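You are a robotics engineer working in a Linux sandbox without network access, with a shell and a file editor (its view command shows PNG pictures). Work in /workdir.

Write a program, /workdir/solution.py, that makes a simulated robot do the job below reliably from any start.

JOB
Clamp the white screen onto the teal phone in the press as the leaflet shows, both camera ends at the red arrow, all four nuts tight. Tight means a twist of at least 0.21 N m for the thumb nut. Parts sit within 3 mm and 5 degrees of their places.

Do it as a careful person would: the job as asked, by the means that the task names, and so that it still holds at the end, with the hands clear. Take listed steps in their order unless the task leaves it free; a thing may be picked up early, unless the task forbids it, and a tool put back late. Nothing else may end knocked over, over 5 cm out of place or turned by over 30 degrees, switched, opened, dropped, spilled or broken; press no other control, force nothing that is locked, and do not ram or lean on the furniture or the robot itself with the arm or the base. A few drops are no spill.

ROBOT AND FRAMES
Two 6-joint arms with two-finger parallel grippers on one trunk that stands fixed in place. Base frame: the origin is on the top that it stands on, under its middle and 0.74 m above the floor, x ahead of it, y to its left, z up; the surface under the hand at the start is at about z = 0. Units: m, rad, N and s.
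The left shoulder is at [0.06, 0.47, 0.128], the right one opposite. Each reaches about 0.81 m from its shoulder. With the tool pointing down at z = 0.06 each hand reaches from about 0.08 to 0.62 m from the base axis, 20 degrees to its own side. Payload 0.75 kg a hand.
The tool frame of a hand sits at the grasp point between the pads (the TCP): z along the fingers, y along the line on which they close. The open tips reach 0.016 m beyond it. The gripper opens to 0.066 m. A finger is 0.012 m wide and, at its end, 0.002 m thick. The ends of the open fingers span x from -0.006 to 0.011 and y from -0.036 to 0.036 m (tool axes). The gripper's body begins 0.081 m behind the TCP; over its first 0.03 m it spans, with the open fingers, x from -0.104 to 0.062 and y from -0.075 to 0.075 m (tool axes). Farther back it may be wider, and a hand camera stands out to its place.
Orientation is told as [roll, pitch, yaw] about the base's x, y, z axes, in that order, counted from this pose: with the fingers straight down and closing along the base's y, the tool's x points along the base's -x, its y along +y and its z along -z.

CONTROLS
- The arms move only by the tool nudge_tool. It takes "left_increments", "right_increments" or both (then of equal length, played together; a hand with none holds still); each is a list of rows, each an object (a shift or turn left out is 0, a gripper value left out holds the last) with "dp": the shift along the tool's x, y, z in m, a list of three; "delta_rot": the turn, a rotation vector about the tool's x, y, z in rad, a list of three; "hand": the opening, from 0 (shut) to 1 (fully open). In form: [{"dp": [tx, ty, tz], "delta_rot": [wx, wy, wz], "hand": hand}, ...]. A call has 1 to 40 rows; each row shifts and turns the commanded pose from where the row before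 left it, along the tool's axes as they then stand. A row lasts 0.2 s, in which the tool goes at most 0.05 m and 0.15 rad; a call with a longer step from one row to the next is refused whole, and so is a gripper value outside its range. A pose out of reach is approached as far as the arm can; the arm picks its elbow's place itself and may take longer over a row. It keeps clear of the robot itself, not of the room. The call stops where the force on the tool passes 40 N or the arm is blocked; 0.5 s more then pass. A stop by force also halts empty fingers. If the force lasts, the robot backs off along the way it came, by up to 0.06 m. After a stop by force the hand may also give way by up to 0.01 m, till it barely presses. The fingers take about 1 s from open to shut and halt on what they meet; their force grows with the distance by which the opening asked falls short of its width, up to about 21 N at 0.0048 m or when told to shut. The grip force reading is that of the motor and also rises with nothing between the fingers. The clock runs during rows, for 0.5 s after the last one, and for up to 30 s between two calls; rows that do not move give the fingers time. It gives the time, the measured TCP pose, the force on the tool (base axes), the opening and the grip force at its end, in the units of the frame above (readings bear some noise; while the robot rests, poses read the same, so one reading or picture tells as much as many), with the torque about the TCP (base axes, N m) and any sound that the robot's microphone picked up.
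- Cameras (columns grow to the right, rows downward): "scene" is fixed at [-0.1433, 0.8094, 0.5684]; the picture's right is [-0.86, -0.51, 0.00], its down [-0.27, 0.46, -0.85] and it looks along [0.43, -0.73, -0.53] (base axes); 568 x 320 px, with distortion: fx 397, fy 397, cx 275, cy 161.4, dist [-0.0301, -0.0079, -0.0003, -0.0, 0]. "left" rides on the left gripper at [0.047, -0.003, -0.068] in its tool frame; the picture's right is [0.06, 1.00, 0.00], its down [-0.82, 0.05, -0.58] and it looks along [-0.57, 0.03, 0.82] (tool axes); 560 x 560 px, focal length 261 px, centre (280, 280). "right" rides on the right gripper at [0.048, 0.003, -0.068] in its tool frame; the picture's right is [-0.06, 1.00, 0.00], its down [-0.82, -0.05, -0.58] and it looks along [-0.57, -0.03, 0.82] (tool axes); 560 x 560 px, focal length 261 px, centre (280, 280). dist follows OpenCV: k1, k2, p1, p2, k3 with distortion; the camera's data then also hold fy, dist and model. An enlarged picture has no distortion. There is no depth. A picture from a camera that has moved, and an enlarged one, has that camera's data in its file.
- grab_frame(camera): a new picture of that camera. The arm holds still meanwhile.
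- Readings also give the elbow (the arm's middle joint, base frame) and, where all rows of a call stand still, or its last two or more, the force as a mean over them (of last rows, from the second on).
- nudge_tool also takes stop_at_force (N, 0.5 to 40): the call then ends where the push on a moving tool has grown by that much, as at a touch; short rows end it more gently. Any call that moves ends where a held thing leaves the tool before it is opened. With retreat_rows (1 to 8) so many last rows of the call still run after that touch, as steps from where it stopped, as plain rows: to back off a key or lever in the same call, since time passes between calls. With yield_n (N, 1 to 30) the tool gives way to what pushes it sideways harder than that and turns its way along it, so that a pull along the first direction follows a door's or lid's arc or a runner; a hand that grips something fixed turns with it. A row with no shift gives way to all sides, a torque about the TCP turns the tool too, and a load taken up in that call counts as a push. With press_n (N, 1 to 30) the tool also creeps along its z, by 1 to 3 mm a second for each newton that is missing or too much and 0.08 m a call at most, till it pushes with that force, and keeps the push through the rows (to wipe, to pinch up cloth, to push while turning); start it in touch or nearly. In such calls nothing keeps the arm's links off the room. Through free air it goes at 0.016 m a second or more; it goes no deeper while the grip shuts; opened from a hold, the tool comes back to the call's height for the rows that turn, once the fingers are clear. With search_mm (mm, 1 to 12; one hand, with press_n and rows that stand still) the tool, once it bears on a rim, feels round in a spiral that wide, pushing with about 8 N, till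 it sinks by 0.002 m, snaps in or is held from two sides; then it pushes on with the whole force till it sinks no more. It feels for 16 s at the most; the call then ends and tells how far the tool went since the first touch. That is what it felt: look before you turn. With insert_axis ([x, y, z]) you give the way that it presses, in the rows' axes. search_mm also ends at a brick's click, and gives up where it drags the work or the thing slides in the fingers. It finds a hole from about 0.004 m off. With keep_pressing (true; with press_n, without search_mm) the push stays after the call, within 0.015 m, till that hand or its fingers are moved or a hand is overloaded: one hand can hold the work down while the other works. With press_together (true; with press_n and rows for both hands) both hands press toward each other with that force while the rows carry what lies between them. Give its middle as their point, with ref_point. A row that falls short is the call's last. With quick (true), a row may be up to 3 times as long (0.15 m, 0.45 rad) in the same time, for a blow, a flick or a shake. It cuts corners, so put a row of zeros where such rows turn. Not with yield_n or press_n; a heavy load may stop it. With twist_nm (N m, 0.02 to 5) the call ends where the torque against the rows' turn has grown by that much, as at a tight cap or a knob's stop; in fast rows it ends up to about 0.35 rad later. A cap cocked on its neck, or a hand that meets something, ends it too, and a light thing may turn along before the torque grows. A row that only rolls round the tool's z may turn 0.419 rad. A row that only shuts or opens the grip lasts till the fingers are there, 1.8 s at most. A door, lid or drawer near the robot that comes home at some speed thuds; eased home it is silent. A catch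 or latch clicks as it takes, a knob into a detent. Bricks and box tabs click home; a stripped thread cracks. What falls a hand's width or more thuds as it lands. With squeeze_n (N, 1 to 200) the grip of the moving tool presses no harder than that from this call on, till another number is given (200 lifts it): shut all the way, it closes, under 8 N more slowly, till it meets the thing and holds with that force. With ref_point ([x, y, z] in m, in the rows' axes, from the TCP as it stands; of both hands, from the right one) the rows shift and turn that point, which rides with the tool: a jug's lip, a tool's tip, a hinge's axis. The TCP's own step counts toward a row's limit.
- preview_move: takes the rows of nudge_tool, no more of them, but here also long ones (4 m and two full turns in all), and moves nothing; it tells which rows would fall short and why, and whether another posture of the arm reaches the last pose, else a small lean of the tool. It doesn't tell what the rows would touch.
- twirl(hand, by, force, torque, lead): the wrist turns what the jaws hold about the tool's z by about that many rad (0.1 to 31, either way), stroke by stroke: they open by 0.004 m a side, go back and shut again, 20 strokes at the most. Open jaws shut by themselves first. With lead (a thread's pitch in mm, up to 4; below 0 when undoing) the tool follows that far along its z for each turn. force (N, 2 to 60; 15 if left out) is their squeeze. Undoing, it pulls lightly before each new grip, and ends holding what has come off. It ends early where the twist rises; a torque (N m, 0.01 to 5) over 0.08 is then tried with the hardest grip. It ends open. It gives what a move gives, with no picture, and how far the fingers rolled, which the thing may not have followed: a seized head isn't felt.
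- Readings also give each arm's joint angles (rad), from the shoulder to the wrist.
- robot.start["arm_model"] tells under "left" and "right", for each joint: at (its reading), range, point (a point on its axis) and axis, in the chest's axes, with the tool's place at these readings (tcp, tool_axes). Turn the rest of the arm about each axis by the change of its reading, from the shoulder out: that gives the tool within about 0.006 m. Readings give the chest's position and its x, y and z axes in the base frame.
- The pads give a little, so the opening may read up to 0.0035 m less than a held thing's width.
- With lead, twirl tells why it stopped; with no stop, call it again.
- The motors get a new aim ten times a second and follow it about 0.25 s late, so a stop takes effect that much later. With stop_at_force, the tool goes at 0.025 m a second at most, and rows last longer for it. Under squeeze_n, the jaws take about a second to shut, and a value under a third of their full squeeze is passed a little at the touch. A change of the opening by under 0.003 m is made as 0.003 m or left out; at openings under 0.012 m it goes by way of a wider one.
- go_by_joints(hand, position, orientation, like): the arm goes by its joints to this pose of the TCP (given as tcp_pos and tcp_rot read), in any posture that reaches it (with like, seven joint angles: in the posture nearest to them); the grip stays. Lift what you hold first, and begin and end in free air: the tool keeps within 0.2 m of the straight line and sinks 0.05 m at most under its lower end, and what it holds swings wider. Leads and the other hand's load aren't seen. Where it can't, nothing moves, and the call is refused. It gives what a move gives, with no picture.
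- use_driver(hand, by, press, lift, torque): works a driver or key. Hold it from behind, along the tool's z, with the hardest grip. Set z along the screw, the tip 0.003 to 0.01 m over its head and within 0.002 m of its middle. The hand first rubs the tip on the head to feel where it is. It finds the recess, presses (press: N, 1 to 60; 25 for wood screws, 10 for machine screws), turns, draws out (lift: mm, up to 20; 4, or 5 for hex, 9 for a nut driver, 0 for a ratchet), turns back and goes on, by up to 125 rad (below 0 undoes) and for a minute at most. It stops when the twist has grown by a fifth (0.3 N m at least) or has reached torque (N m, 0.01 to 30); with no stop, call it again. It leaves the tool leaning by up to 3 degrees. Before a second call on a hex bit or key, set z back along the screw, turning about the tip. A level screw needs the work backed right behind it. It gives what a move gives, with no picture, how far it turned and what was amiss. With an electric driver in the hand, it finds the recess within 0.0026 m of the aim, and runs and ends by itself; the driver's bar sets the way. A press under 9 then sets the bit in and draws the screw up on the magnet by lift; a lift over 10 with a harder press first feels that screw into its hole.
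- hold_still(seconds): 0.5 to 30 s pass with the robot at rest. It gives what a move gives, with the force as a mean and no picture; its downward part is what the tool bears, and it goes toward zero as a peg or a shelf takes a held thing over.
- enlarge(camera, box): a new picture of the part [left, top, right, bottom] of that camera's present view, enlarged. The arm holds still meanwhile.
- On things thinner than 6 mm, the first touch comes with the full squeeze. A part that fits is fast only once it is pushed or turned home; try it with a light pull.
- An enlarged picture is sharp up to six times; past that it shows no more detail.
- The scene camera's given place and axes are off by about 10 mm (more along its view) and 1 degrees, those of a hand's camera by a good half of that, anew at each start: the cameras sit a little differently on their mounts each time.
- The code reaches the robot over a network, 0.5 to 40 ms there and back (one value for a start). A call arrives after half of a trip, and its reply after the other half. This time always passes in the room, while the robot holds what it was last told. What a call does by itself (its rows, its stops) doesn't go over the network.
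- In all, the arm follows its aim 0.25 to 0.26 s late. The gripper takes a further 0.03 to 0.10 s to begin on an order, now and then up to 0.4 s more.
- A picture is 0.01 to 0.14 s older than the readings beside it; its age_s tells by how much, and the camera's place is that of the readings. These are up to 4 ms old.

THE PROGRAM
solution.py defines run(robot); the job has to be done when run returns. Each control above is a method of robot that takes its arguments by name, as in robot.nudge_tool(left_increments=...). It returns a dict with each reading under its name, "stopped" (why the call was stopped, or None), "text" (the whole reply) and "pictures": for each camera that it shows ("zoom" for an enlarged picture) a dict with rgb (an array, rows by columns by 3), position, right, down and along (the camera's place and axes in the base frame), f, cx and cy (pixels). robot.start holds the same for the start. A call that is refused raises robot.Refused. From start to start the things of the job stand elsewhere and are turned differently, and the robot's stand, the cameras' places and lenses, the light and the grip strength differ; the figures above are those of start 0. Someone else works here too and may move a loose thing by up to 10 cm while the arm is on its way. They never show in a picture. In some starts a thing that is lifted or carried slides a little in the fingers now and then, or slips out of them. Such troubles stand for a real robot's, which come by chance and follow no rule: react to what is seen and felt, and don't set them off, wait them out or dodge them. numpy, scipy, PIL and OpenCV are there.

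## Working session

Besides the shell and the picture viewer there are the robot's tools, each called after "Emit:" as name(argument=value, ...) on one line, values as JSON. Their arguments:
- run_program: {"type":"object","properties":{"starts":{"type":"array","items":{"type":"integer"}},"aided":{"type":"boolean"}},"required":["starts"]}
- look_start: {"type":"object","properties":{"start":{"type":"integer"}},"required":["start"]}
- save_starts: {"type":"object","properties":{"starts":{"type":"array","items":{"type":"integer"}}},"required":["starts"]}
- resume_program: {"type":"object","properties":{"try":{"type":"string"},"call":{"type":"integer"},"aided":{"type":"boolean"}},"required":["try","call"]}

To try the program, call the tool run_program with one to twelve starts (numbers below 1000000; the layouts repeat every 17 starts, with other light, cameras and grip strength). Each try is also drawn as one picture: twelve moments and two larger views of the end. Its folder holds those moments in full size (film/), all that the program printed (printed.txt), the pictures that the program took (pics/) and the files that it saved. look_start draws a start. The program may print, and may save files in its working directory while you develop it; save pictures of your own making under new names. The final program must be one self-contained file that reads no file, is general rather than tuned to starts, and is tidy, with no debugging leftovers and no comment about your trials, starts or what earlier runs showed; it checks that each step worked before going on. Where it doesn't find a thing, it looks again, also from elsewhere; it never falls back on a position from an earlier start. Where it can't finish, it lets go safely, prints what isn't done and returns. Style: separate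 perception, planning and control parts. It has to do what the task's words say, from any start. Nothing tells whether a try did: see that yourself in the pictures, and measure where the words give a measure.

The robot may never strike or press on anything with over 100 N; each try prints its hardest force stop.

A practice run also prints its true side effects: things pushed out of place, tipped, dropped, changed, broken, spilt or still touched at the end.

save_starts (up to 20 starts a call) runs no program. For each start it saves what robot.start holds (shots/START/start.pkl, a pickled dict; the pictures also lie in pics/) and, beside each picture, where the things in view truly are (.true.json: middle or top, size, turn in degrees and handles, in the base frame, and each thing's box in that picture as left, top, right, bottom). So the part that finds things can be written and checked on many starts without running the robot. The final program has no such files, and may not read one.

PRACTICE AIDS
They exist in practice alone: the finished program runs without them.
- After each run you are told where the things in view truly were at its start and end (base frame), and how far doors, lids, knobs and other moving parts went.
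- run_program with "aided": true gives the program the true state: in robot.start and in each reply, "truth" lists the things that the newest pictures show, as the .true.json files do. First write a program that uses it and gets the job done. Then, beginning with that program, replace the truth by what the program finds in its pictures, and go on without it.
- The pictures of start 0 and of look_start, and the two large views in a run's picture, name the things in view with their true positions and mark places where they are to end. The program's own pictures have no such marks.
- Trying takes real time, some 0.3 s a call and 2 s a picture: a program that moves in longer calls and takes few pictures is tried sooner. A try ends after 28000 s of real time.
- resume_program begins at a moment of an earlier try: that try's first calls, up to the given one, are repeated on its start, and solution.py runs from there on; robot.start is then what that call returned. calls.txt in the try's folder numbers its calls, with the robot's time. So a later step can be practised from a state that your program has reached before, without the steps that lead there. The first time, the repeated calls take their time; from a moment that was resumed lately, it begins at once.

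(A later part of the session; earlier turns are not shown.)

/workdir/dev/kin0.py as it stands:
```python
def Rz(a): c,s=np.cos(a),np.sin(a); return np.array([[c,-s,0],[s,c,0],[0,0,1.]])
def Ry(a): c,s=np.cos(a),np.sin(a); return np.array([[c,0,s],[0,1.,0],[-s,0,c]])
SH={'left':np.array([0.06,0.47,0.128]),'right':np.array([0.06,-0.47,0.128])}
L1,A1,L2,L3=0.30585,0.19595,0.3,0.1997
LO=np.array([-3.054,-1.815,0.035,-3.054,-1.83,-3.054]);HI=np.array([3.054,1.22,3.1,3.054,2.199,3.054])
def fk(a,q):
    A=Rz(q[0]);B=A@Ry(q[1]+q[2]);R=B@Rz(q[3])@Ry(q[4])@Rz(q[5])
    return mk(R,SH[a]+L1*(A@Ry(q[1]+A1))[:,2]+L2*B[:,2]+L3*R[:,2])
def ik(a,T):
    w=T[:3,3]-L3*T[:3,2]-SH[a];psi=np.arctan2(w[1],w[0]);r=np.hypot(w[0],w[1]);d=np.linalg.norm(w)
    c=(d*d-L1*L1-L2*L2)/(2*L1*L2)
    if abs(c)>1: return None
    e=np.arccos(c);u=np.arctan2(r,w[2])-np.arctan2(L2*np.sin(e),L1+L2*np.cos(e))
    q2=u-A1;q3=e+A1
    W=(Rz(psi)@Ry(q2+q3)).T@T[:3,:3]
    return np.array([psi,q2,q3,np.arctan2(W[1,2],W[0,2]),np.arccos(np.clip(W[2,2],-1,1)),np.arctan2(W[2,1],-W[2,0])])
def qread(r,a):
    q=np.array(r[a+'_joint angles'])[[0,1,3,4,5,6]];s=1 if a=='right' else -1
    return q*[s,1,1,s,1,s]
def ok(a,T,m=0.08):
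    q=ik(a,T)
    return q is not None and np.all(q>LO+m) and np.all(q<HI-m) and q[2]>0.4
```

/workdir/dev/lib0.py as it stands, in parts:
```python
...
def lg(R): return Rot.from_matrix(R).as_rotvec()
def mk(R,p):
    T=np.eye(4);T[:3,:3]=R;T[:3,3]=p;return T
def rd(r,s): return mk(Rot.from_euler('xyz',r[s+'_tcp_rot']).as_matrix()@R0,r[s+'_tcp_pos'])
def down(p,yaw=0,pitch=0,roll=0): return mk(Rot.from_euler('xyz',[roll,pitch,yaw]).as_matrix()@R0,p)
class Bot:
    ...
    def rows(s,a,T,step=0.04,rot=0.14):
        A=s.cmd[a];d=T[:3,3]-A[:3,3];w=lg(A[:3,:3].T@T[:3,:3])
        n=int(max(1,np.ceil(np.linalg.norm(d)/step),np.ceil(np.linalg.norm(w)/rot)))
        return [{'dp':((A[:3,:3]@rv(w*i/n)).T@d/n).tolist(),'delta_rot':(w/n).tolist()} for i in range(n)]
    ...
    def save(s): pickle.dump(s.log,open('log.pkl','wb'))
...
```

View /workdir/tmp/a.png

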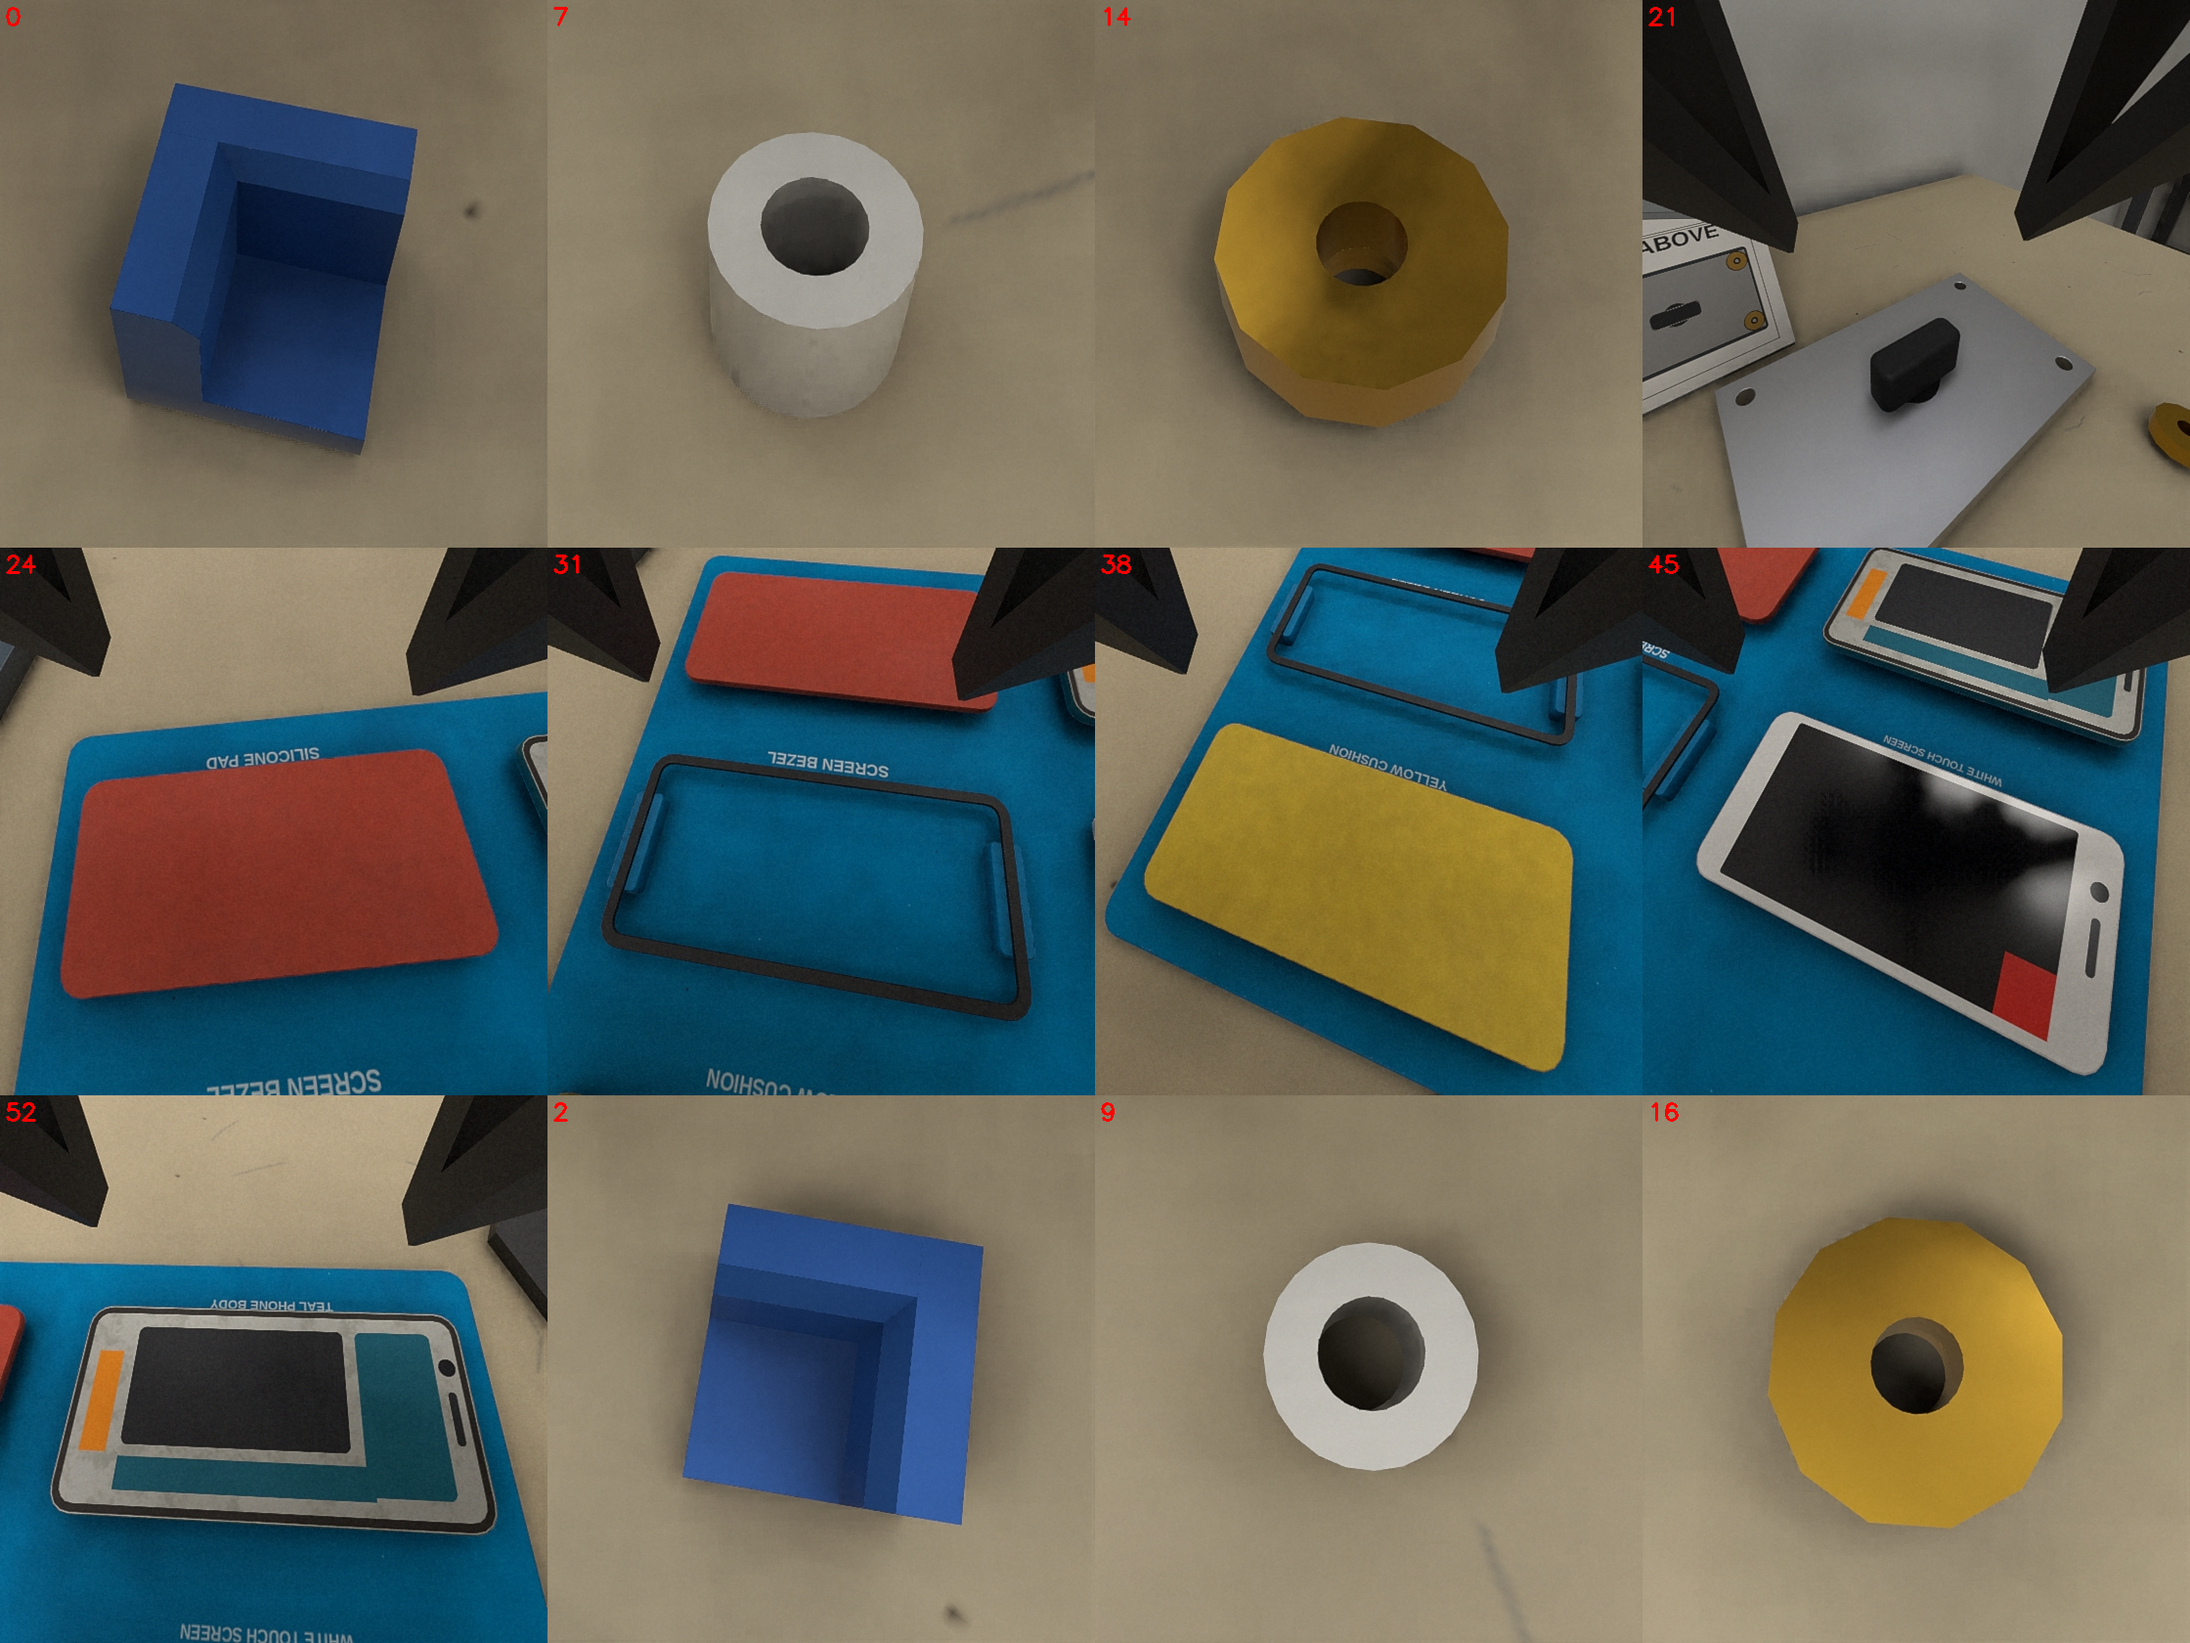

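```bash
cd /workdir; python - <<'E'
import pickle,numpy as np,cv2
from PIL import Image
ims=[]
for s in (0,3,4,8,12,13):
    S=pickle.load(open(f'shots/{s}/start.pkl','rb'))
    for a in('left','right'): ims.append(cv2.resize(np.ascontiguousarray(S['pictures'][a]['rgb'][::-1,::-1]),(480,480),interpolation=cv2.INTER_AREA))
    print(s,S['left_tcp_pos'],S['right_tcp_pos'],S['left_tcp_rot'],S['right_tcp_rot'],S['chest position'] if 'chest position' in S else None)
print(S.keys()); print(S['arm_model']['left'])
Image.fromarray(np.vstack([np.hstack(ims[i:i+4]) for i in range(0,12,4)])).save('tmp/a.png')
E
cat tmp/a6.py tmp/a9.py
```

```text
0 [0.3313, 0.1261, 0.2149] [0.328, -0.1339, 0.2519] [0.009, 0.007, 0.0] [-0.007, 0.009, 0.002] [-0.0001, 0.0001, 0.128]
3 [0.3465, 0.0768, 0.2378] [0.3394, -0.3158, 0.3052] [0.01, 0.007, 0.002] [-0.003, 0.005, 0.002] [-0.0, -0.0001, 0.1281]
4 [0.3504, 0.0525, 0.2131] [0.3766, -0.2366, 0.2166] [0.014, 0.011, -0.002] [-0.007, 0.005, 0.0] [-0.0002, 0.0001, 0.1281]
8 [0.397, 0.3256, 0.2442] [0.2822, -0.0672, 0.2595] [0.001, 0.009, -0.002] [-0.012, 0.007, 0.0] [-0.0002, -0.0001, 0.1278]
12 [0.3213, 0.1506, 0.2429] [0.3047, -0.1808, 0.2925] [0.01, 0.007, 0.0] [-0.007, 0.006, 0.004] [-0.0, -0.0001, 0.1281]
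13 [0.3106, 0.1705, 0.2363] [0.3767, -0.1823, 0.2165] [0.009, 0.007, -0.003] [-0.009, 0.007, 0.0] [-0.0001, -0.0001, 0.1282]
dict_keys(['stopped', 'text', 'time', 'left_tcp_pos', 'left_tcp_rot', 'left_wrist_force', 'left_ft_torque', 'left_finger_gap', 'left_gripper_force', 'left_joint angles', 'left_elbow', 'right_tcp_pos', 'right_tcp_rot', 'right_wrist_force', 'right_ft_torque', 'right_finger_gap', 'right_gripper_force', 'right_joint angles', 'right_elbow', 'chest position', 'chest axes', 'pictures', 'arm_model'])
{'at': [0.87424, 0.11397, 0.0, 1.40045, -0.00035, 1.63939, 0.87074], 'range': [[-3.05433, 3.05433], [-1.81514, 1.22173], [0.0, 0.0], [0.03491, 3.10669], [-3.05433, 3.05433], [-1.8326, 2.19911], [-3.05433, 3.05433]], 'point': [[0.06, 0.47, -0.048], [0.06, 0.47, 0.0], [0.06, 0.47, 0.0], [0.1198, 0.3985, 0.2913], [0.2479, 0.2453, 0.3026], [0.312, 0.1687, 0.3083], [0.3112, 0.1697, 0.2035]], 'axis': [[0.0, 0.0, -1.0], [0.7671, 0.6416, 0.0], [0.0, 0.0, 0.0], [0.7671, 0.6416, 0.0], [-0.6405, 0.7658, -0.0565], [0.7671, 0.6416, 0.0003], [0.0075, -0.0095, 0.9999]], 'slides': [False, False, False, False, False, False, False], 'tcp': [0.3106, 0.1706, 0.1085], 'tool_axes': [[-1.0, 0.0027, 0.0067], [0.0027, 1.0, 0.0094], [-0.0067, 0.0095, -0.9999]]}
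for f in('lib0','kin0','vis0'): exec(open(f'/workdir/dev/{f}.py').read())
from scipy.optimize import least_squares
out=pickle.load(open('tmp/poses.pkl','rb'))
def nominal(D):
    M=[inv(d['Tt'])@d['Tc'] for d in D];return mk(Rot.from_matrix([m[:3,:3] for m in M]).mean().as_matrix(),np.mean([m[:3,3] for m in M],0))
def grav(a,q):
    def U(q):
        A=Rz(q[0]);B=A@Ry(q[1]+q[2]);R=B@Rz(q[3])@Ry(q[4])@Rz(q[5]);e=L1*(A@Ry(q[1]+A1))[2,2];w=e+L2*B[2,2]
        return 9.81*(0.8*e*0.7+0.8*(e+0.55*L2*B[2,2])+0.9*(w+0.09*R[2,2]))
    return np.array([-(U(q+1e-5*e)-U(q))/1e-5 for e in np.eye(6)])
for k,D in enumerate(out):
    M0=nominal(D);a=D[0]['arm']
    if k<2: print(M0.round(5))
    for src in('tcp','cam'):
      for d in D: d['qq']=ik(a,d['Tt'] if src=='tcp' else d['Tc']@inv(M0));d['g']=grav(a,d['qq']);d['e']=ik(a,d['cmd'])-d['qq'];d['e']=d['e']
      em=np.mean([d['e'] for d in D],0)
      for mode in(0,1,2,3):
        def res(x):
            r=[];Tb=D[0]['Tb']@tw(np.r_[x[12:14],0,0,0,x[14]])
            for d in D:
                q=d['qq']+x[:6]+(x[15:21]*d['g'] if mode>=1 else 0)+(x[21:27]*(d['e']-em) if mode==2 else 0)
                T=(tw(x[27:33]) if mode==3 else np.eye(4))@fk(a,q)
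                E=inv(T@M0@tw(x[6:12]))@Tb@inv(d['Tco']);E=M0@E@inv(M0);r.append(np.r_[E[:3,3]*1e3,lg(E[:3,:3])*300])
            return np.r_[np.ravel(r),x[:6]/.1,x[6:9]/.01,x[9:12]/.02,x[12:14]/.0004,x[14]/.005,x[15:21]/.05,x[21:27]/1,x[27:]/.05]
        s=least_squares(res,np.zeros(33),x_scale=0.01);r=s.fun[:6*len(D)].reshape(-1,6);x=s.x
        print(k,src,mode,'rms mm',r[:,:3].std(0).round(2),'deg',np.degrees(r[:,3:].std(0)/300).round(2),'off',np.degrees(x[:6]).round(2),*(('\n      mount',(x[6:9]*1e3).round(1),np.degrees(x[9:12]).round(2),'g',np.degrees(x[15:21]).round(2),x[21:27].round(2),x[27:].round(3)) if src=='cam' and mode>0 else()))
for f in('lib0','kin0','vis0'): exec(open(f'/workdir/dev/{f}.py').read())
from scipy.optimize import least_squares
out=pickle.load(open('tmp/poses.pkl','rb'))
def nominal(D):
    M=[inv(d['Tt'])@d['Tc'] for d in D];return mk(Rot.from_matrix([m[:3,:3] for m in M]).mean().as_matrix(),np.mean([m[:3,3] for m in M],0))
M0={'left':nominal(out[0]+out[2]),'right':nominal(out[1]+out[3])}
def pts(p,gap):
    xb,xf,zt,y0,t,bx,by,fx,fy,ty=p;P=[];D=[]
    for s in(1,-1):
        B=np.array([xb,y0,zt]);F=np.array([xf,y0+ty,zt]);O=np.array([xf,y0+t,zt])
        for a,d,lo,hi,n in((B,np.array([bx,by,-1]),2,50,20),(B,F-B,.15,.85,8),(O,np.array([fx,fy,-1]),4,34,16)):
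            for k in np.linspace(lo,hi,n): P.append((a+d*k+[0,gap*500,0])*[1,s,1]*1e-3);D.append(d*[1,s,1]/np.linalg.norm(d))
    return np.array(P),np.array(D)
def match(v,T,P,D,R):
    X,u,n=v.geo(T,P,D);g=v.profile(u,n,R+1);j=g[:,1:-1].argmax(1);i=np.arange(len(u));a,b,c=g[i,j],g[i,j+1],g[i,j+2]
    d=j-R+np.clip(0.5*(a-c)/np.minimum(a-2*b+c,-1e-6),-1,1)
    return u+d[:,None]*n,n,(b>8)&(u.min(1)>5)&(u.max(1)<555)
log=pickle.load(open('runs/006_start9/log.pkl','rb'))
groups=[('right',[(View(l['pic']),l['r']['right_finger_gap']) for l in log[:8]]),('left',[(View(l['pic']),l['r']['left_finger_gap']) for l in log[10:18]])]
for s in range(17):
    d=pickle.load(open(f'shots/{s}/start.pkl','rb'))
    for a in('left','right'): groups.append((a,[(View(d['pictures'][a]),0.066)]))
p=np.array([-2.6,8.5,16.1,0,-0.85,-0.364,0.1,0.195,0.45,0.04]);X=np.zeros((len(groups),6))
def tips(v):
    m=cv2.morphologyEx((v.rgb.max(2)<58).astype(np.uint8),cv2.MORPH_OPEN,np.ones((3,3)));n,lab=cv2.connectedComponents(m);return m
# coarse start: grid over the camera's shift
for k,(a,vs) in enumerate(groups):
    v,gap=vs[0];P,D=pts(p,gap);dt=cv2.GaussianBlur(v.im.mean(2),(0,0),1.5);gy,gx=np.gradient(dt);best=(-1,)
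    _,u,n=v.geo(inv(M0[a]),P,D)
    for t in np.mgrid[-14:15:1,-14:15:1,-16:17:2].reshape(3,-1).T*1e-3:
        u=v.proj(ap(inv(M0[a]),P)-t).round().astype(int).clip(0,559);sc=np.minimum(abs(gx[u[:,1],u[:,0]]*n[:,0]+gy[u[:,1],u[:,0]]*n[:,1]),15).sum()
        if sc>best[0]: best=(sc,t)
    X[k,:3]=best[1]
for R in(12,5,3,2):
    obs=[[ (v,gap,*match(v,inv(M0[a]@tw(X[k])),*pts(p,gap),int(R*v.f/260))) for v,gap in vs] for k,(a,vs) in enumerate(groups)]
    def res(x):
        r=[];cache={}
        for k,o in enumerate(obs):
            xx=x[10+6*k:16+6*k];T=inv(M0[groups[k][0]]@tw(xx))
            for v,gap,m,n,ok in o:
                if gap not in cache: cache[gap]=pts(x[:10],gap)[0]
                e=((m-v.proj(ap(T,cache[gap])))*n).sum(1)*ok;r.append(e/np.sqrt(1+(e/(.2*R))**2)/0.5)
            r.append(xx/[.005,.005,.005,.008,.008,.008])
        return np.concatenate(r+[[(x[2]-16)/0.3]])
    s=least_squares(res,np.r_[p,X.ravel()],x_scale='jac',max_nfev=6);p=s.x[:10];X=s.x[10:].reshape(-1,6)
    print(R,p.round(3),s.cost)
print((X*[1e3,1e3,1e3,57.3,57.3,57.3]).round(1)[[0,1,16,17,20,21]]);print(X[2:].mean(0)*1e3,X[2:].std(0)*1e3)
for k,o in enumerate(obs):
    T=inv(M0[groups[k][0]]@tw(X[k]));print([round(np.median(abs(((m-v.proj(ap(T,pts(p,gap)[0])))*n).sum(1))[ok]),2).item() for v,gap,m,n,ok in o],end='')
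print(M0)
```

View /workdir/tmp/a.png

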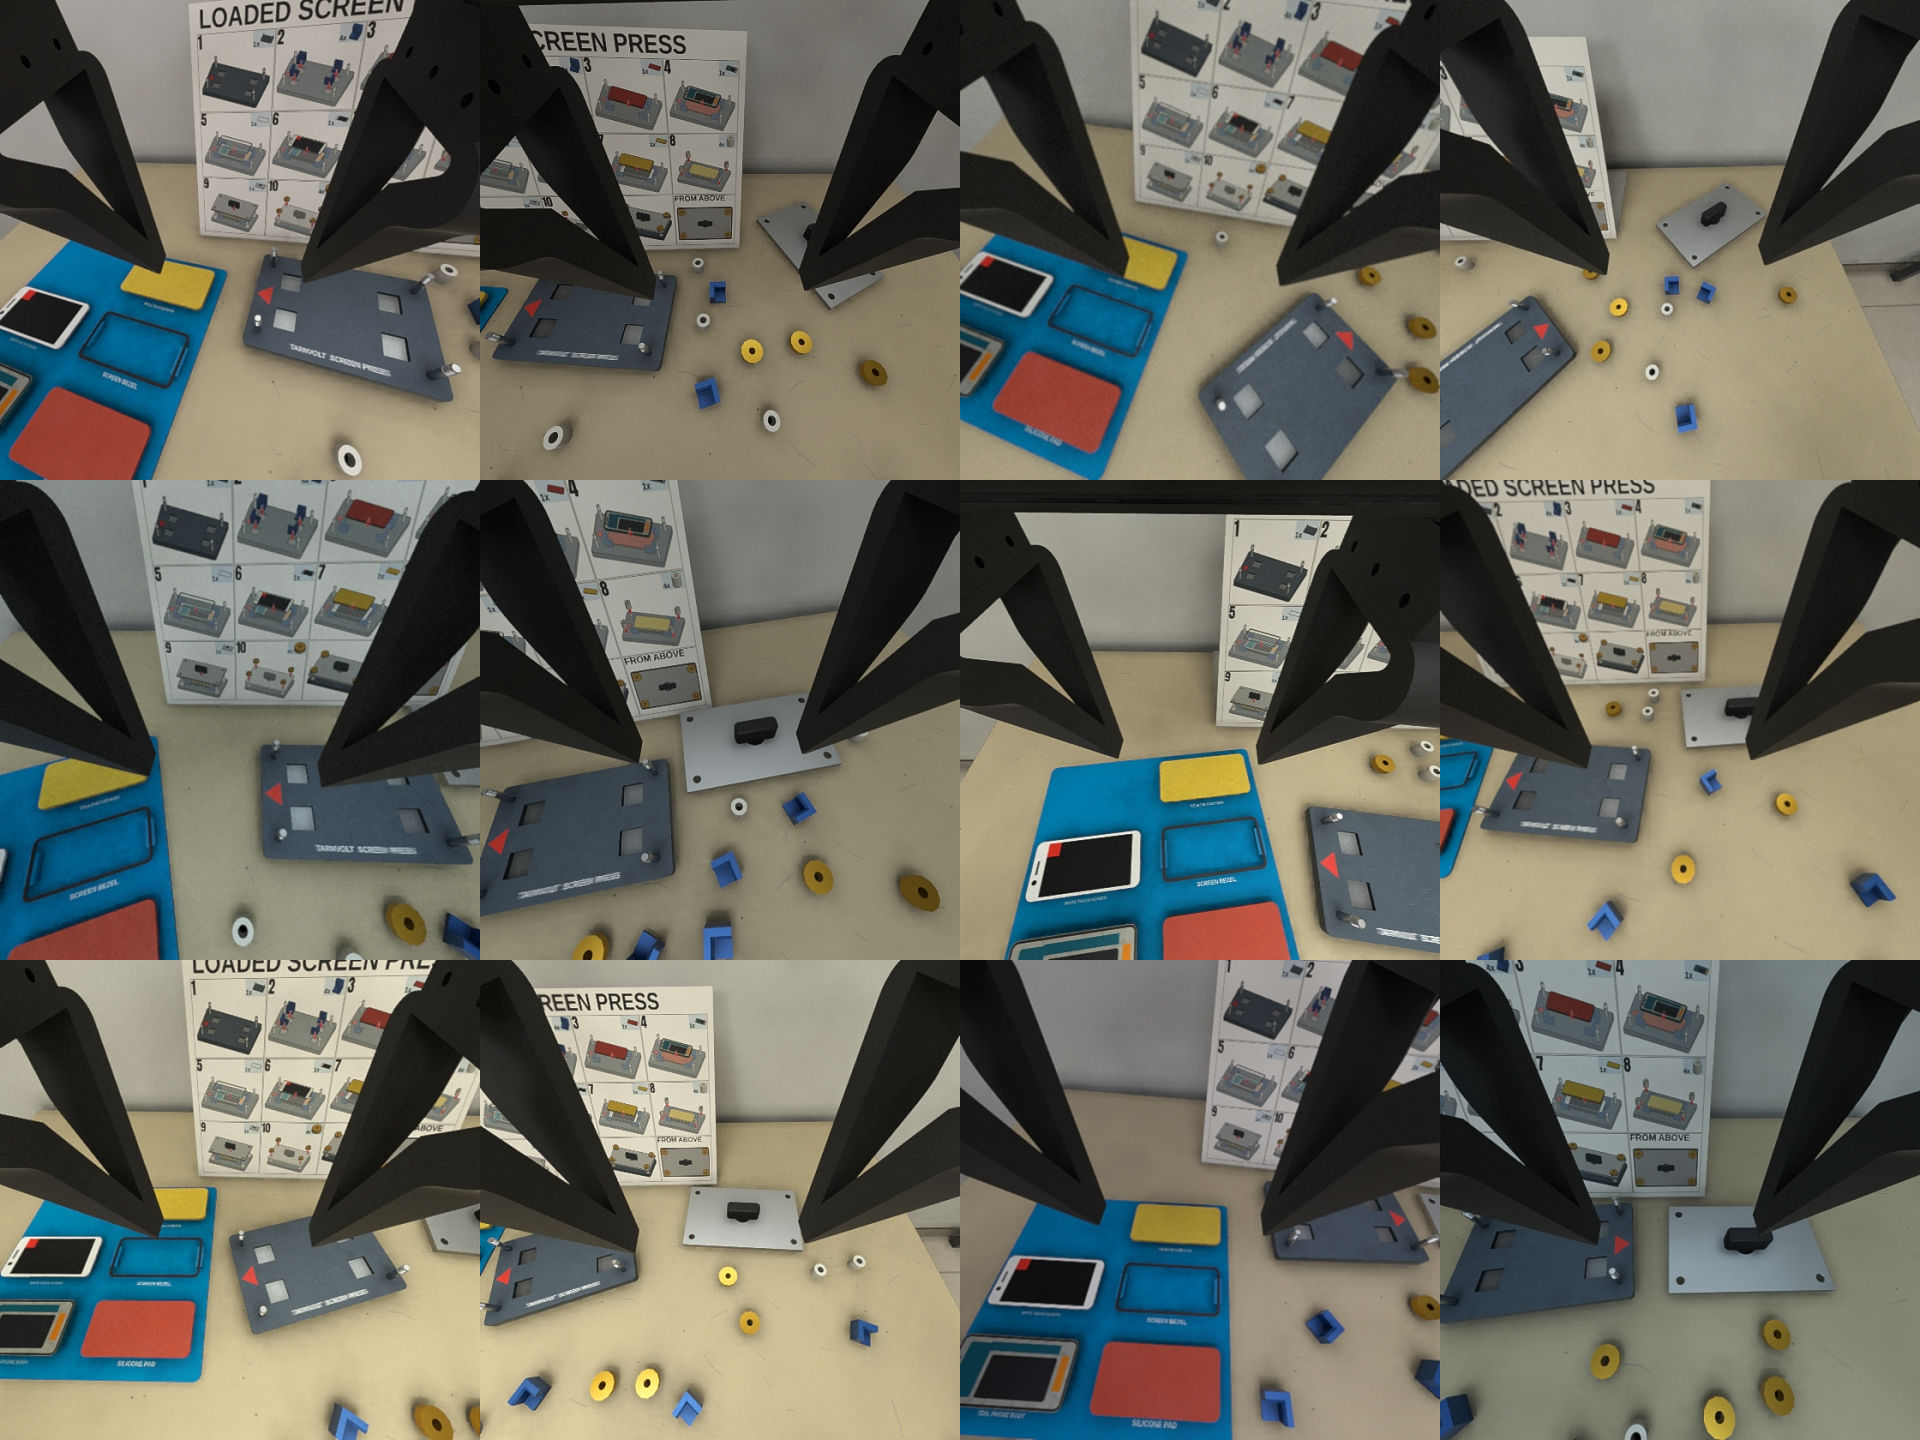

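```bash
cd /workdir; cat dev/e3.py; cat tmp/a7.py tmp/plot.py; python tmp/a7.py; sed -n 1,12p runs/006_start9/calls.txt
```

```text
import io,contextlib
def run(robot):
    with contextlib.redirect_stdout(open('out.txt','w')):
        run2(robot)
def run2(robot):
    b=Bot(robot); S=robot.start; rec=[]
    b.go('left',down([0.3,0.35,0.2],-0.3))
    a='right'
    for P,yaw in(([0.33,-0.02,0.09],1.0),([0.25,-0.25,0.07],0.0)):
        T=down(P,yaw);b.go(a,down(np.add(P,[0,0,0.05]),yaw));b.go(a,T);q=ik(a,T);st=np.array([2,5,4,2,3,3])*1e-3
        for d in [1]*5+[-1]*14+[1]*14+[-.25]*8+[-2]*5+[-0.2]*6+[0.2]*4:
            q=q+d*st;b.go(a,fk(a,q));m0=ik(a,rd(b.r,a));r=robot.hold_still(seconds=0.5);m1=ik(a,rd(r,a))
            rec.append((q.copy(),m0,m1,r[a+'_mean force'],r[a+'_ft_torque']))
    pickle.dump(rec,open('rec.pkl','wb'))
    # fingers
    for a,P in(('right',[0.2,-0.33,0.12]),('left',[0.45,0.5,0.10])):
        b.go(a,down(P,0,0.45))
        for h in(1,0.75,0.5,0.3,0):
            b.hand(a,h);b.r=robot.hold_still(seconds=0.5);b.pic(a,tag='finger');b.pic(a,[140,140,420,420],tag='fingerz')
        b.hand(a,1)
    # one gripper seen by the other
    b.go('left',down([0.3,0.16,0.13],-1.57,0))
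    b.go('left',mk(Rz(-1.57)@Ry(-0.6)@R0,[0.3,0.1,0.14]))
    for yaw in(0,1.57):
        b.go('right',down([0.3,-0.12,0.13],yaw));b.r=robot.hold_still(seconds=0.5);b.pic('left',tag='other');b.pic('left',[170,190,390,410],tag='other')
    b.save()
exec(open('/workdir/dev/lib0.py').read());exec(open('tmp/plot.py').read())
rec=pickle.load(open('runs/006_start9/rec.pkl','rb'));n=len(rec)//2;cols=[]
for R in(rec[:n],rec[n:]):
    c,m0,m1=[np.array([r[k] for r in R])*1e3 for k in range(3)]
    cols.append(np.vstack([plot([c[:,j]-c[0,j],m0[:,j]-c[0,j],m1[:,j]-c[0,j]],700,230,f'j{j+1}') for j in range(6)]))
    print(np.sqrt(((m1-m0)**2).mean(0)))
Image.fromarray(np.hstack(cols)).save('tmp/b.png')
import numpy as np,cv2
def plot(series,W=560,H=260,title=''):
    im=np.full((H,W,3),255,np.uint8);al=np.concatenate([np.asarray(s,float) for s in series]);lo,hi=np.nanmin(al),np.nanmax(al);hi+=1e-9
    for s,c in zip(series,[(0,0,0),(255,0,0),(0,150,0),(0,0,255),(200,120,0),(150,0,150)]):
        p=np.c_[10+np.arange(len(s))*(W-20)/max(1,len(s)-1),H-10-(np.asarray(s)-lo)/(hi-lo)*(H-35)].astype(np.int32)
        cv2.polylines(im,[p],False,c,1,cv2.LINE_AA)
        for q in p: cv2.circle(im,tuple(q),2,c,-1)
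    cv2.putText(im,f'{title} [{lo:.1f},{hi:.1f}]',(5,15),0,0.5,(0,0,0));return im
[0.6055 1.3354 1.8893 0.6586 1.9072 0.8061]
[0.9149 1.331  0.9429 1.0567 1.0786 1.8509]
1 2.1 s nudge_tool
2 4.2 s nudge_tool
3 5.2 s nudge_tool
4 5.9 s nudge_tool
5 6.9 s hold_still
6 7.6 s nudge_tool
7 8.6 s hold_still
8 9.3 s nudge_tool
9 10.3 s hold_still
10 11.0 s nudge_tool
11 12.0 s hold_still
12 12.7 s nudge_tool
```

View /workdir/tmp/b.png

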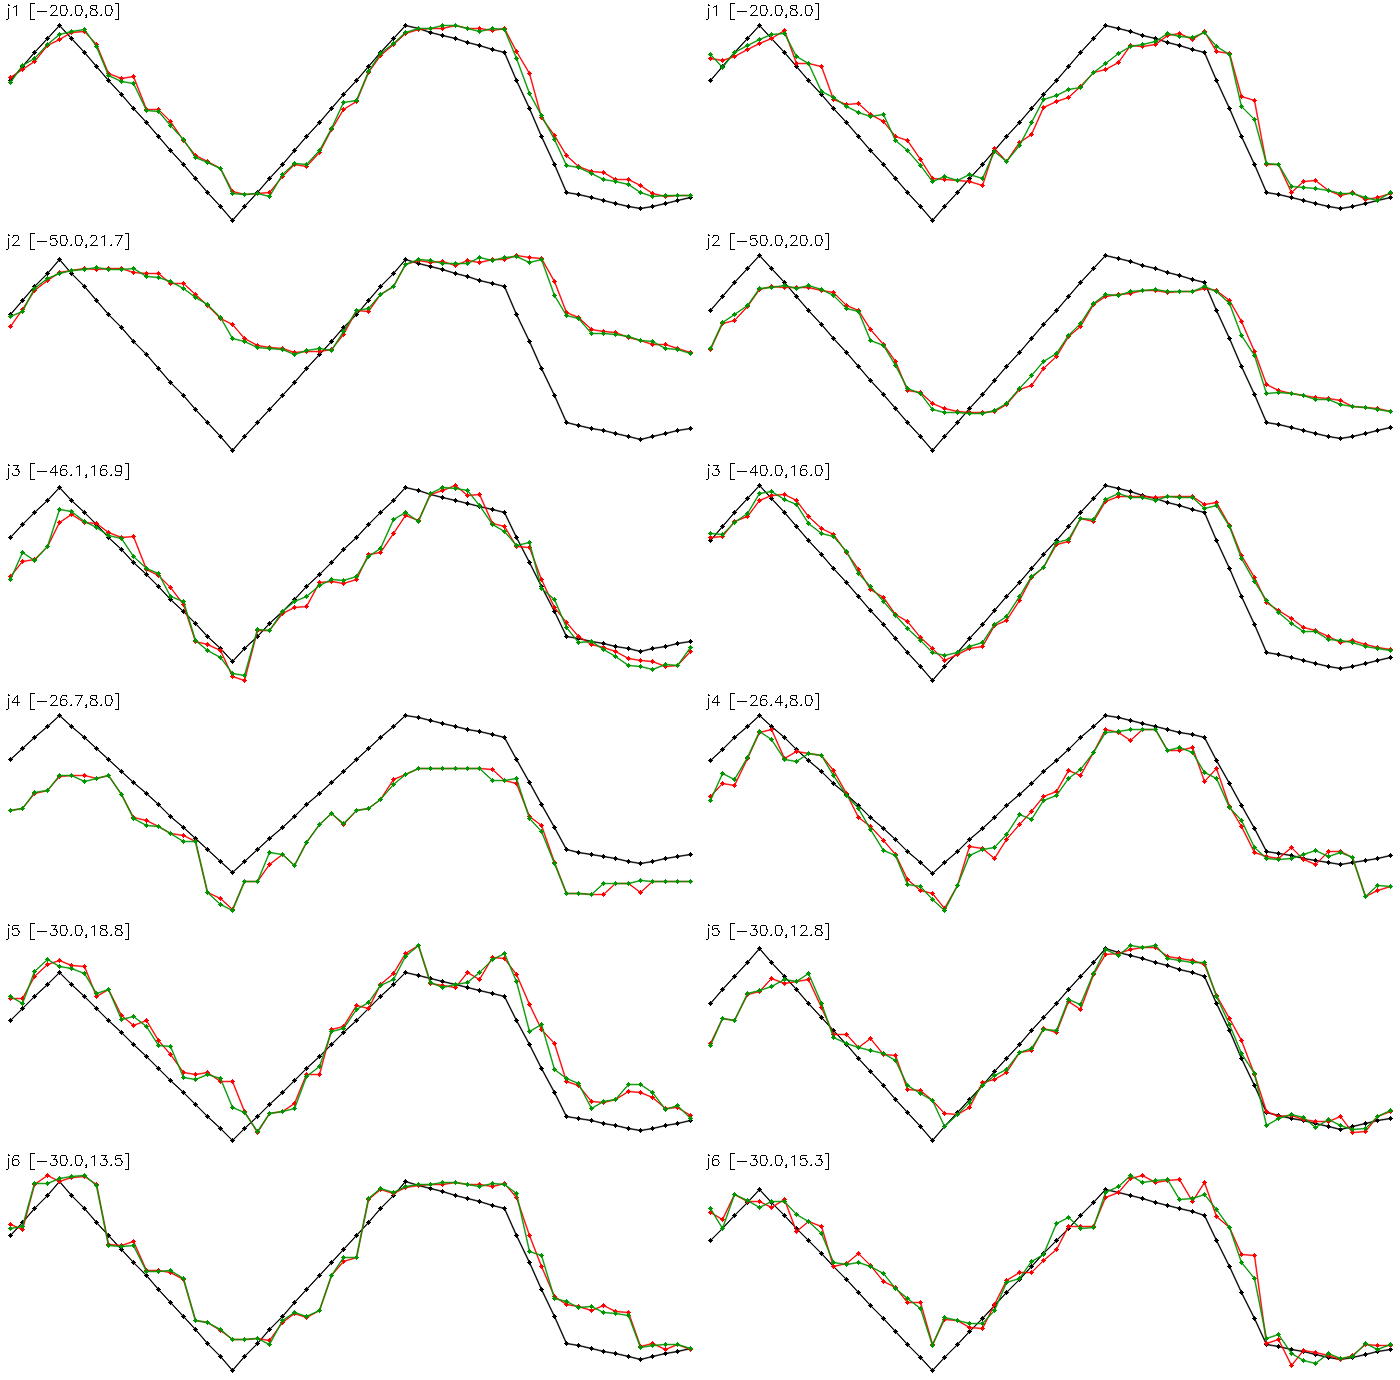

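```bash
cd /workdir; cat > tmp/b1.py <<'E'
for f in('lib0','kin0','vis0'): exec(open(f'/workdir/dev/{f}.py').read())
out=pickle.load(open('tmp/poses.pkl','rb'))
for D in out:
    M=[inv(d['Tt'])@d['Tc'] for d in D];M0=mk(Rot.from_matrix([m[:3,:3] for m in M]).mean().as_matrix(),np.mean([m[:3,3] for m in M],0))
    E=np.array([np.r_[(d['Tc']@inv(M0))[:3,3]-d['Tt'][:3,3],lg((d['Tc']@inv(M0))[:3,:3]@d['Tt'][:3,:3].T)] for d in D])*1e3
    print(D[0]['arm'],E.mean(0).round(2),E.std(0).round(2))
print(D[0].keys())
log=pickle.load(open('runs/006_start9/log.pkl','rb'));print({k:v for k,v in log[0]['pic'].items() if k!='rgb'});print(log[0]['r']['text']);print(log[0]['keys']['text'][:600])
rec=pickle.load(open('runs/006_start9/rec.pkl','rb'))
for r in rec[28:45]: print((fk('right',r[1])[:3,3]*1e3).round(1),(fk('right',r[2])[:3,3]*1e3-fk('right',r[1])[:3,3]*1e3).round(1),(lg(fk('right',r[2])[:3,:3]@fk('right',r[1])[:3,:3].T)*1e3).round(1),((fk('right',r[0])[:3,3]-fk('right',r[1])[:3,3])*1e3).round(1))
E
python tmp/b1.py; python tmp/a6.py | cut -c1-150 | grep -v mount
```

```text
left [ 0.75  0.01 -0.07 -0.88  1.06 -0.01] [0.28 0.41 0.18 0.69 1.02 0.65]
right [ 0.   -0.04 -0.02 -0.86  1.04 -0.  ] [0.18 0.18 0.14 0.79 0.75 0.57]
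left [ 0.4  -0.47  0.03 -0.29 -0.53  0.05] [0.36 0.24 0.16 0.77 0.61 0.73]
right [ 0.05 -0.06 -0.01 -0.61 -0.62  0.01] [0.17 0.15 0.15 0.73 0.58 0.68]
dict_keys(['arm', 'Tco', 'H', 'Tc', 'Tt', 'cmd', 'Tb', 'q', 'F', 'i'])
{'position': array([ 0.189 , -0.3264,  0.2   ]), 'right': array([ 0.0516,  0.9983, -0.0258]), 'down': array([ 0.9853, -0.0467,  0.1641]), 'along': array([ 0.1625, -0.034 , -0.9862]), 'f': 260.6, 'cx': 280.0, 'cy': 280.0, 'age_s': 0.029}
time: 203.1
left_tcp_pos: [0.2991, 0.3513, 0.2006]
left_tcp_rot: [-0.012, -0.007, -0.296]
left_wrist_force: [0.5, 0.3, 0.4]
left_mean force: [-0.08, -0.05, -0.3]
left_ft_torque: [0.03, 0.01, 0.02]
left_finger_gap: 0.0661
left_gripper_force: 0.0
left_joint angles: [0.452, -0.304, 0.0, 1.981, 0.012, 1.457, 0.154]
left_elbow: [0.0301, 0.4842, 0.4318]
right_tcp_pos: [0.2016, -0.3291, 0.1185]
right_tcp_rot: [0.002, 0.447, 0.002]
right_wrist_force: [8.0, 6.2, -1.5]
right_mean force: [8.85, 7.05, -1.59]
right_ft_torque: [0.06, -0.3, -0.08]
right_finger_gap: 0.0661
right_gripper_force: 0.0
right_joint angles: [0.553, -0.194, 0.0, 2.234, 0.23, 1.492, 0.487]
right_elbow: [0.0601, -0.47, 0.4341]
chest position: [-0.0001, 0.0, 0.128]
chest axes: [[1.0, 0.0, 0.0], [0.0, 1.0, 0.0], [0.0, 0.0, 1.0]]
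taken
[332.  -20.3  89.6] [-0.1 -0.  -0.3] [0. 0. 0.] [-4.1 -0.5 -3.4]
[329.2 -20.7  87.3] [-0.2 -0.1 -0.4] [-1.7  1.1 -0. ] [-3.5 -0.9 -4.9]
[327.  -21.3  83.9] [-0.3 -0.1 -0.4] [-0.8  0.5 -0. ] [-3.5 -1.1 -5.2]
[324.5 -22.4  80.6] [-0.3 -0.8 -1.3] [-3.1  0.8  0. ] [-3.2 -0.9 -5.6]
[322.2 -24.4  74.8] [-0.1  0.  -0.2] [ 0. -0.  0.] [-3.1  0.2 -3.5]
[321.7 -24.2  74.5] [-0.   0.1 -0.1] [ 0. -0. -0.] [-2.   0.2 -2.3]
[321.6 -24.3  72.4] [-0.1 -0.1 -0.4] [-0.8  0.5 -0. ] [-1.4  0.5  0.7]
[321.5 -24.5  71.9] [-0.3 -0.   0. ] [ 0. -0. -0.] [-0.7  1.   2.2]
[321.1 -24.6  72. ] [0.1 0.1 0.1] [ 0. -0. -0.] [0.2 1.3 3. ]
[321.3 -24.7  72.2] [0.1 0.1 0.1] [ 1.7 -1.1 -0. ] [0.6 1.6 3.7]
[321.5 -24.5  72.4] [0.4 0.3 0.1] [-0.  0. -0.] [0.9 1.6 4.4]
[322.3 -23.5  74.6] [0.3 0.  0.2] [-0.2 -2.2  0.1] [0.7 0.9 3.2]
[322.6 -23.4  74.8] [0.2 0.1 0.2] [ 0. -0.  0.] [0.9 1.  3.9]
[325.4 -22.3  75.8] [0.4 0.1 0.2] [ 2.2 -0.3 -2. ] [ 2.5  1.5 10.4]
[328.6 -22.3  76.4] [1.9 0.1 0.4] [ 5.9 -3.8  1. ] [ 3.5  3.  17.4]
[333.7 -20.9  79.6] [0.3 0.4 1. ] [ 1.1 -1.9 -2. ] [ 2.7  3.  22. ]
[337.7 -19.5  86.7] [0.7 0.6 2. ] [ 7.6 -4.8  0. ] [ 2.9  2.9 22.7]
[[ 0.0607 -0.8163 -0.5745  0.0471]
 [ 0.9981  0.0502  0.0343 -0.0023]
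 [ 0.0008 -0.5755  0.8178 -0.0679]
 [ 0.      0.      0.      1.    ]]
0 tcp 0 rms mm [0.41 0.35 0.43] deg [0.09 0.12 0.07] off [ 0.19 -0.54  0.31 -1.1  -0.89  0.25]
0 tcp 1 rms mm [0.36 0.34 0.4 ] deg [0.1  0.11 0.07] off [ 0.2  -0.69  1.23 -1.15 -0.85  0.2 ]
0 tcp 2 rms mm [0.35 0.33 0.39] deg [0.09 0.11 0.07] off [ 0.2  -0.66  1.01 -1.14 -0.84  0.2 ]
0 tcp 3 rms mm [0.24 0.27 0.37] deg [0.08 0.1  0.05] off [-0.21 -0.68  0.04 -0.77 -0.8   0.18]
0 cam 0 rms mm [0.39 0.39 0.42] deg [0.07 0.11 0.06] off [ 0.06 -0.6   0.33 -1.   -0.84  0.22]
0 cam 1 rms mm [0.35 0.37 0.39] deg [0.08 0.1  0.05] off [ 0.07 -0.73  1.47 -1.05 -0.81  0.18] 
0 cam 2 rms mm [0.33 0.36 0.37] deg [0.08 0.1  0.05] off [ 0.07 -0.71  1.18 -1.04 -0.81  0.17] 
0 cam 3 rms mm [0.22 0.29 0.35] deg [0.07 0.09 0.04] off [-0.23 -0.65  0.11 -0.69 -0.8   0.19] 
[[-0.0592 -0.8172 -0.5733  0.0471]
 [ 0.9982 -0.0487 -0.0336  0.0028]
 [-0.0004 -0.5742  0.8187 -0.068 ]
 [ 0.      0.      0.      1.    ]]
1 tcp 0 rms mm [0.27 0.33 0.33] deg [0.11 0.08 0.06] off [ 1.9   0.23  0.07 -3.55 -1.88 -4.59]
1 tcp 1 rms mm [0.27 0.33 0.3 ] deg [0.09 0.07 0.06] off [ 1.9  -0.1  -1.94 -3.55 -1.88 -4.58]
1 tcp 2 rms mm [0.27 0.33 0.3 ] deg [0.09 0.07 0.05] off [ 1.9  -0.09 -1.87 -3.55 -1.9  -4.57]
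1 tcp 3 rms mm [0.21 0.27 0.25] deg [0.08 0.06 0.05] off [ 0.81 -0.27 -0.42 -3.38 -1.72 -4.77]
1 cam 0 rms mm [0.25 0.3  0.34] deg [0.11 0.07 0.04] off [ 1.92  0.18  0.04 -3.58 -1.88 -4.6 ]
1 cam 1 rms mm [0.26 0.29 0.31] deg [0.09 0.06 0.04] off [ 1.92 -0.14 -1.72 -3.59 -1.88 -4.58] 
1 cam 2 rms mm [0.26 0.29 0.31] deg [0.09 0.06 0.04] off [ 1.92 -0.13 -1.63 -3.59 -1.9  -4.57] 
1 cam 3 rms mm [0.18 0.23 0.26] deg [0.08 0.05 0.03] off [ 0.81 -0.23 -0.23 -3.36 -1.73 -4.76] 
2 tcp 0 rms mm [0.47 0.58 0.51] deg [0.13 0.09 0.06] off [ 0.01 -0.65  0.78 -1.3  -1.83  2.18]
2 tcp 1 rms mm [0.45 0.58 0.29] deg [0.12 0.11 0.06] off [ 0.02 -1.18  2.1  -1.31 -1.85  2.23]
2 tcp 2 rms mm [0.43 0.58 0.3 ] deg [0.12 0.11 0.06] off [ 0.02 -1.17  2.19 -1.31 -1.86  2.23]
2 tcp 3 rms mm [0.29 0.45 0.26] deg [0.12 0.09 0.05] off [ 0.13 -0.27  0.58 -1.12 -1.66  2.24]
2 cam 0 rms mm [0.53 0.65 0.6 ] deg [0.12 0.09 0.05] off [ 0.   -0.75  0.88 -1.32 -1.77  2.17]
2 cam 1 rms mm [0.5  0.64 0.33] deg [0.12 0.1  0.05] off [ 0.01 -1.35  2.7  -1.34 -1.81  2.23] 
2 cam 2 rms mm [0.49 0.63 0.33] deg [0.12 0.1  0.05] off [ 0.02 -1.32  2.98 -1.34 -1.81  2.23] 
2 cam 3 rms mm [0.27 0.47 0.24] deg [0.11 0.08 0.03] off [ 0.11 -0.19  0.72 -1.09 -1.65  2.24] 
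3 tcp 0 rms mm [0.39 0.48 0.48] deg [0.1  0.09 0.05] off [ 1.21  0.78 -0.5  -3.59  0.46  1.76]
3 tcp 1 rms mm [0.37 0.46 0.43] deg [0.11 0.08 0.05] off [ 1.21  0.72 -2.94 -3.59  0.48  1.79]
3 tcp 2 rms mm [0.36 0.48 0.42] deg [0.1  0.08 0.04] off [ 1.21  0.71 -2.83 -3.59  0.47  1.79]
3 tcp 3 rms mm [0.25 0.36 0.26] deg [0.09 0.07 0.05] off [ 0.68  0.47 -0.39 -3.32  0.51  1.78]
3 cam 0 rms mm [0.4  0.48 0.48] deg [0.1  0.09 0.03] off [ 1.2   0.77 -0.55 -3.53  0.51  1.73]
3 cam 1 rms mm [0.38 0.46 0.44] deg [0.11 0.08 0.03] off [ 1.2   0.75 -2.65 -3.53  0.52  1.76] 
3 cam 2 rms mm [0.38 0.48 0.41] deg [0.1  0.08 0.03] off [ 1.2   0.74 -2.36 -3.53  0.51  1.76] 
3 cam 3 rms mm [0.29 0.35 0.27] deg [0.09 0.07 0.04] off [ 0.66  0.54 -0.18 -3.28  0.52  1.74] 
```

```bash
cd /workdir; cat > dev/e5.py <<'E'
import io,contextlib
def run(robot):
    with contextlib.redirect_stdout(open('out.txt','w')):
        run2(robot)
def run2(robot):
    b=Bot(robot); rec={}
    b.go('left',down([0.3,0.35,0.2],-0.3))
    a='right'
    def go(q,n=1,still=0):
        T=fk(a,q);rows=b.rows(a,T,step=max(1e-6,min(0.04,np.linalg.norm(T[:3,3]-b.cmd[a][:3,3])/n*1.001)))+[{}]*still
        b.r=robot.nudge_tool(right_increments=rows);b.cmd[a]=T;return ik(a,rd(b.r,a))
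    T=down([0.33,-0.02,0.09],1.0);b.go(a,down([0.33,-0.02,0.14],1.0));b.go(a,T);q=ik(a,T)
    rec['tiny']=[(q+(i%2)*1e-4*np.ones(6),go(q+(i%2)*1e-4*np.ones(6))) for i in range(30)]
    rec['zero']=[(q,go(q)) for i in range(15)]
    # repeatability of one move, fast and slow
    for n in(1,5):
        L=[]
        for i in range(12):
            go(ik(a,down([0.33,-0.02,0.11],1.0)));L.append((q,go(q,n,1)))
        rec['rep%d'%n]=L
    # single joints in small steps
    for j in(0,4,5,3):
        L=[];c=q.copy()
        for d in [1]*20+[-1]*20:
            c[j]+=d*0.001;L.append((c.copy(),go(c)))
        rec['j%d'%(j+1)]=L
    pickle.dump(rec,open('rec.pkl','wb'))
E
cat dev/lib0.py dev/kin0.py dev/e5.py > solution.py; python -c "import solution"; echo ok
```

```text
ok
```

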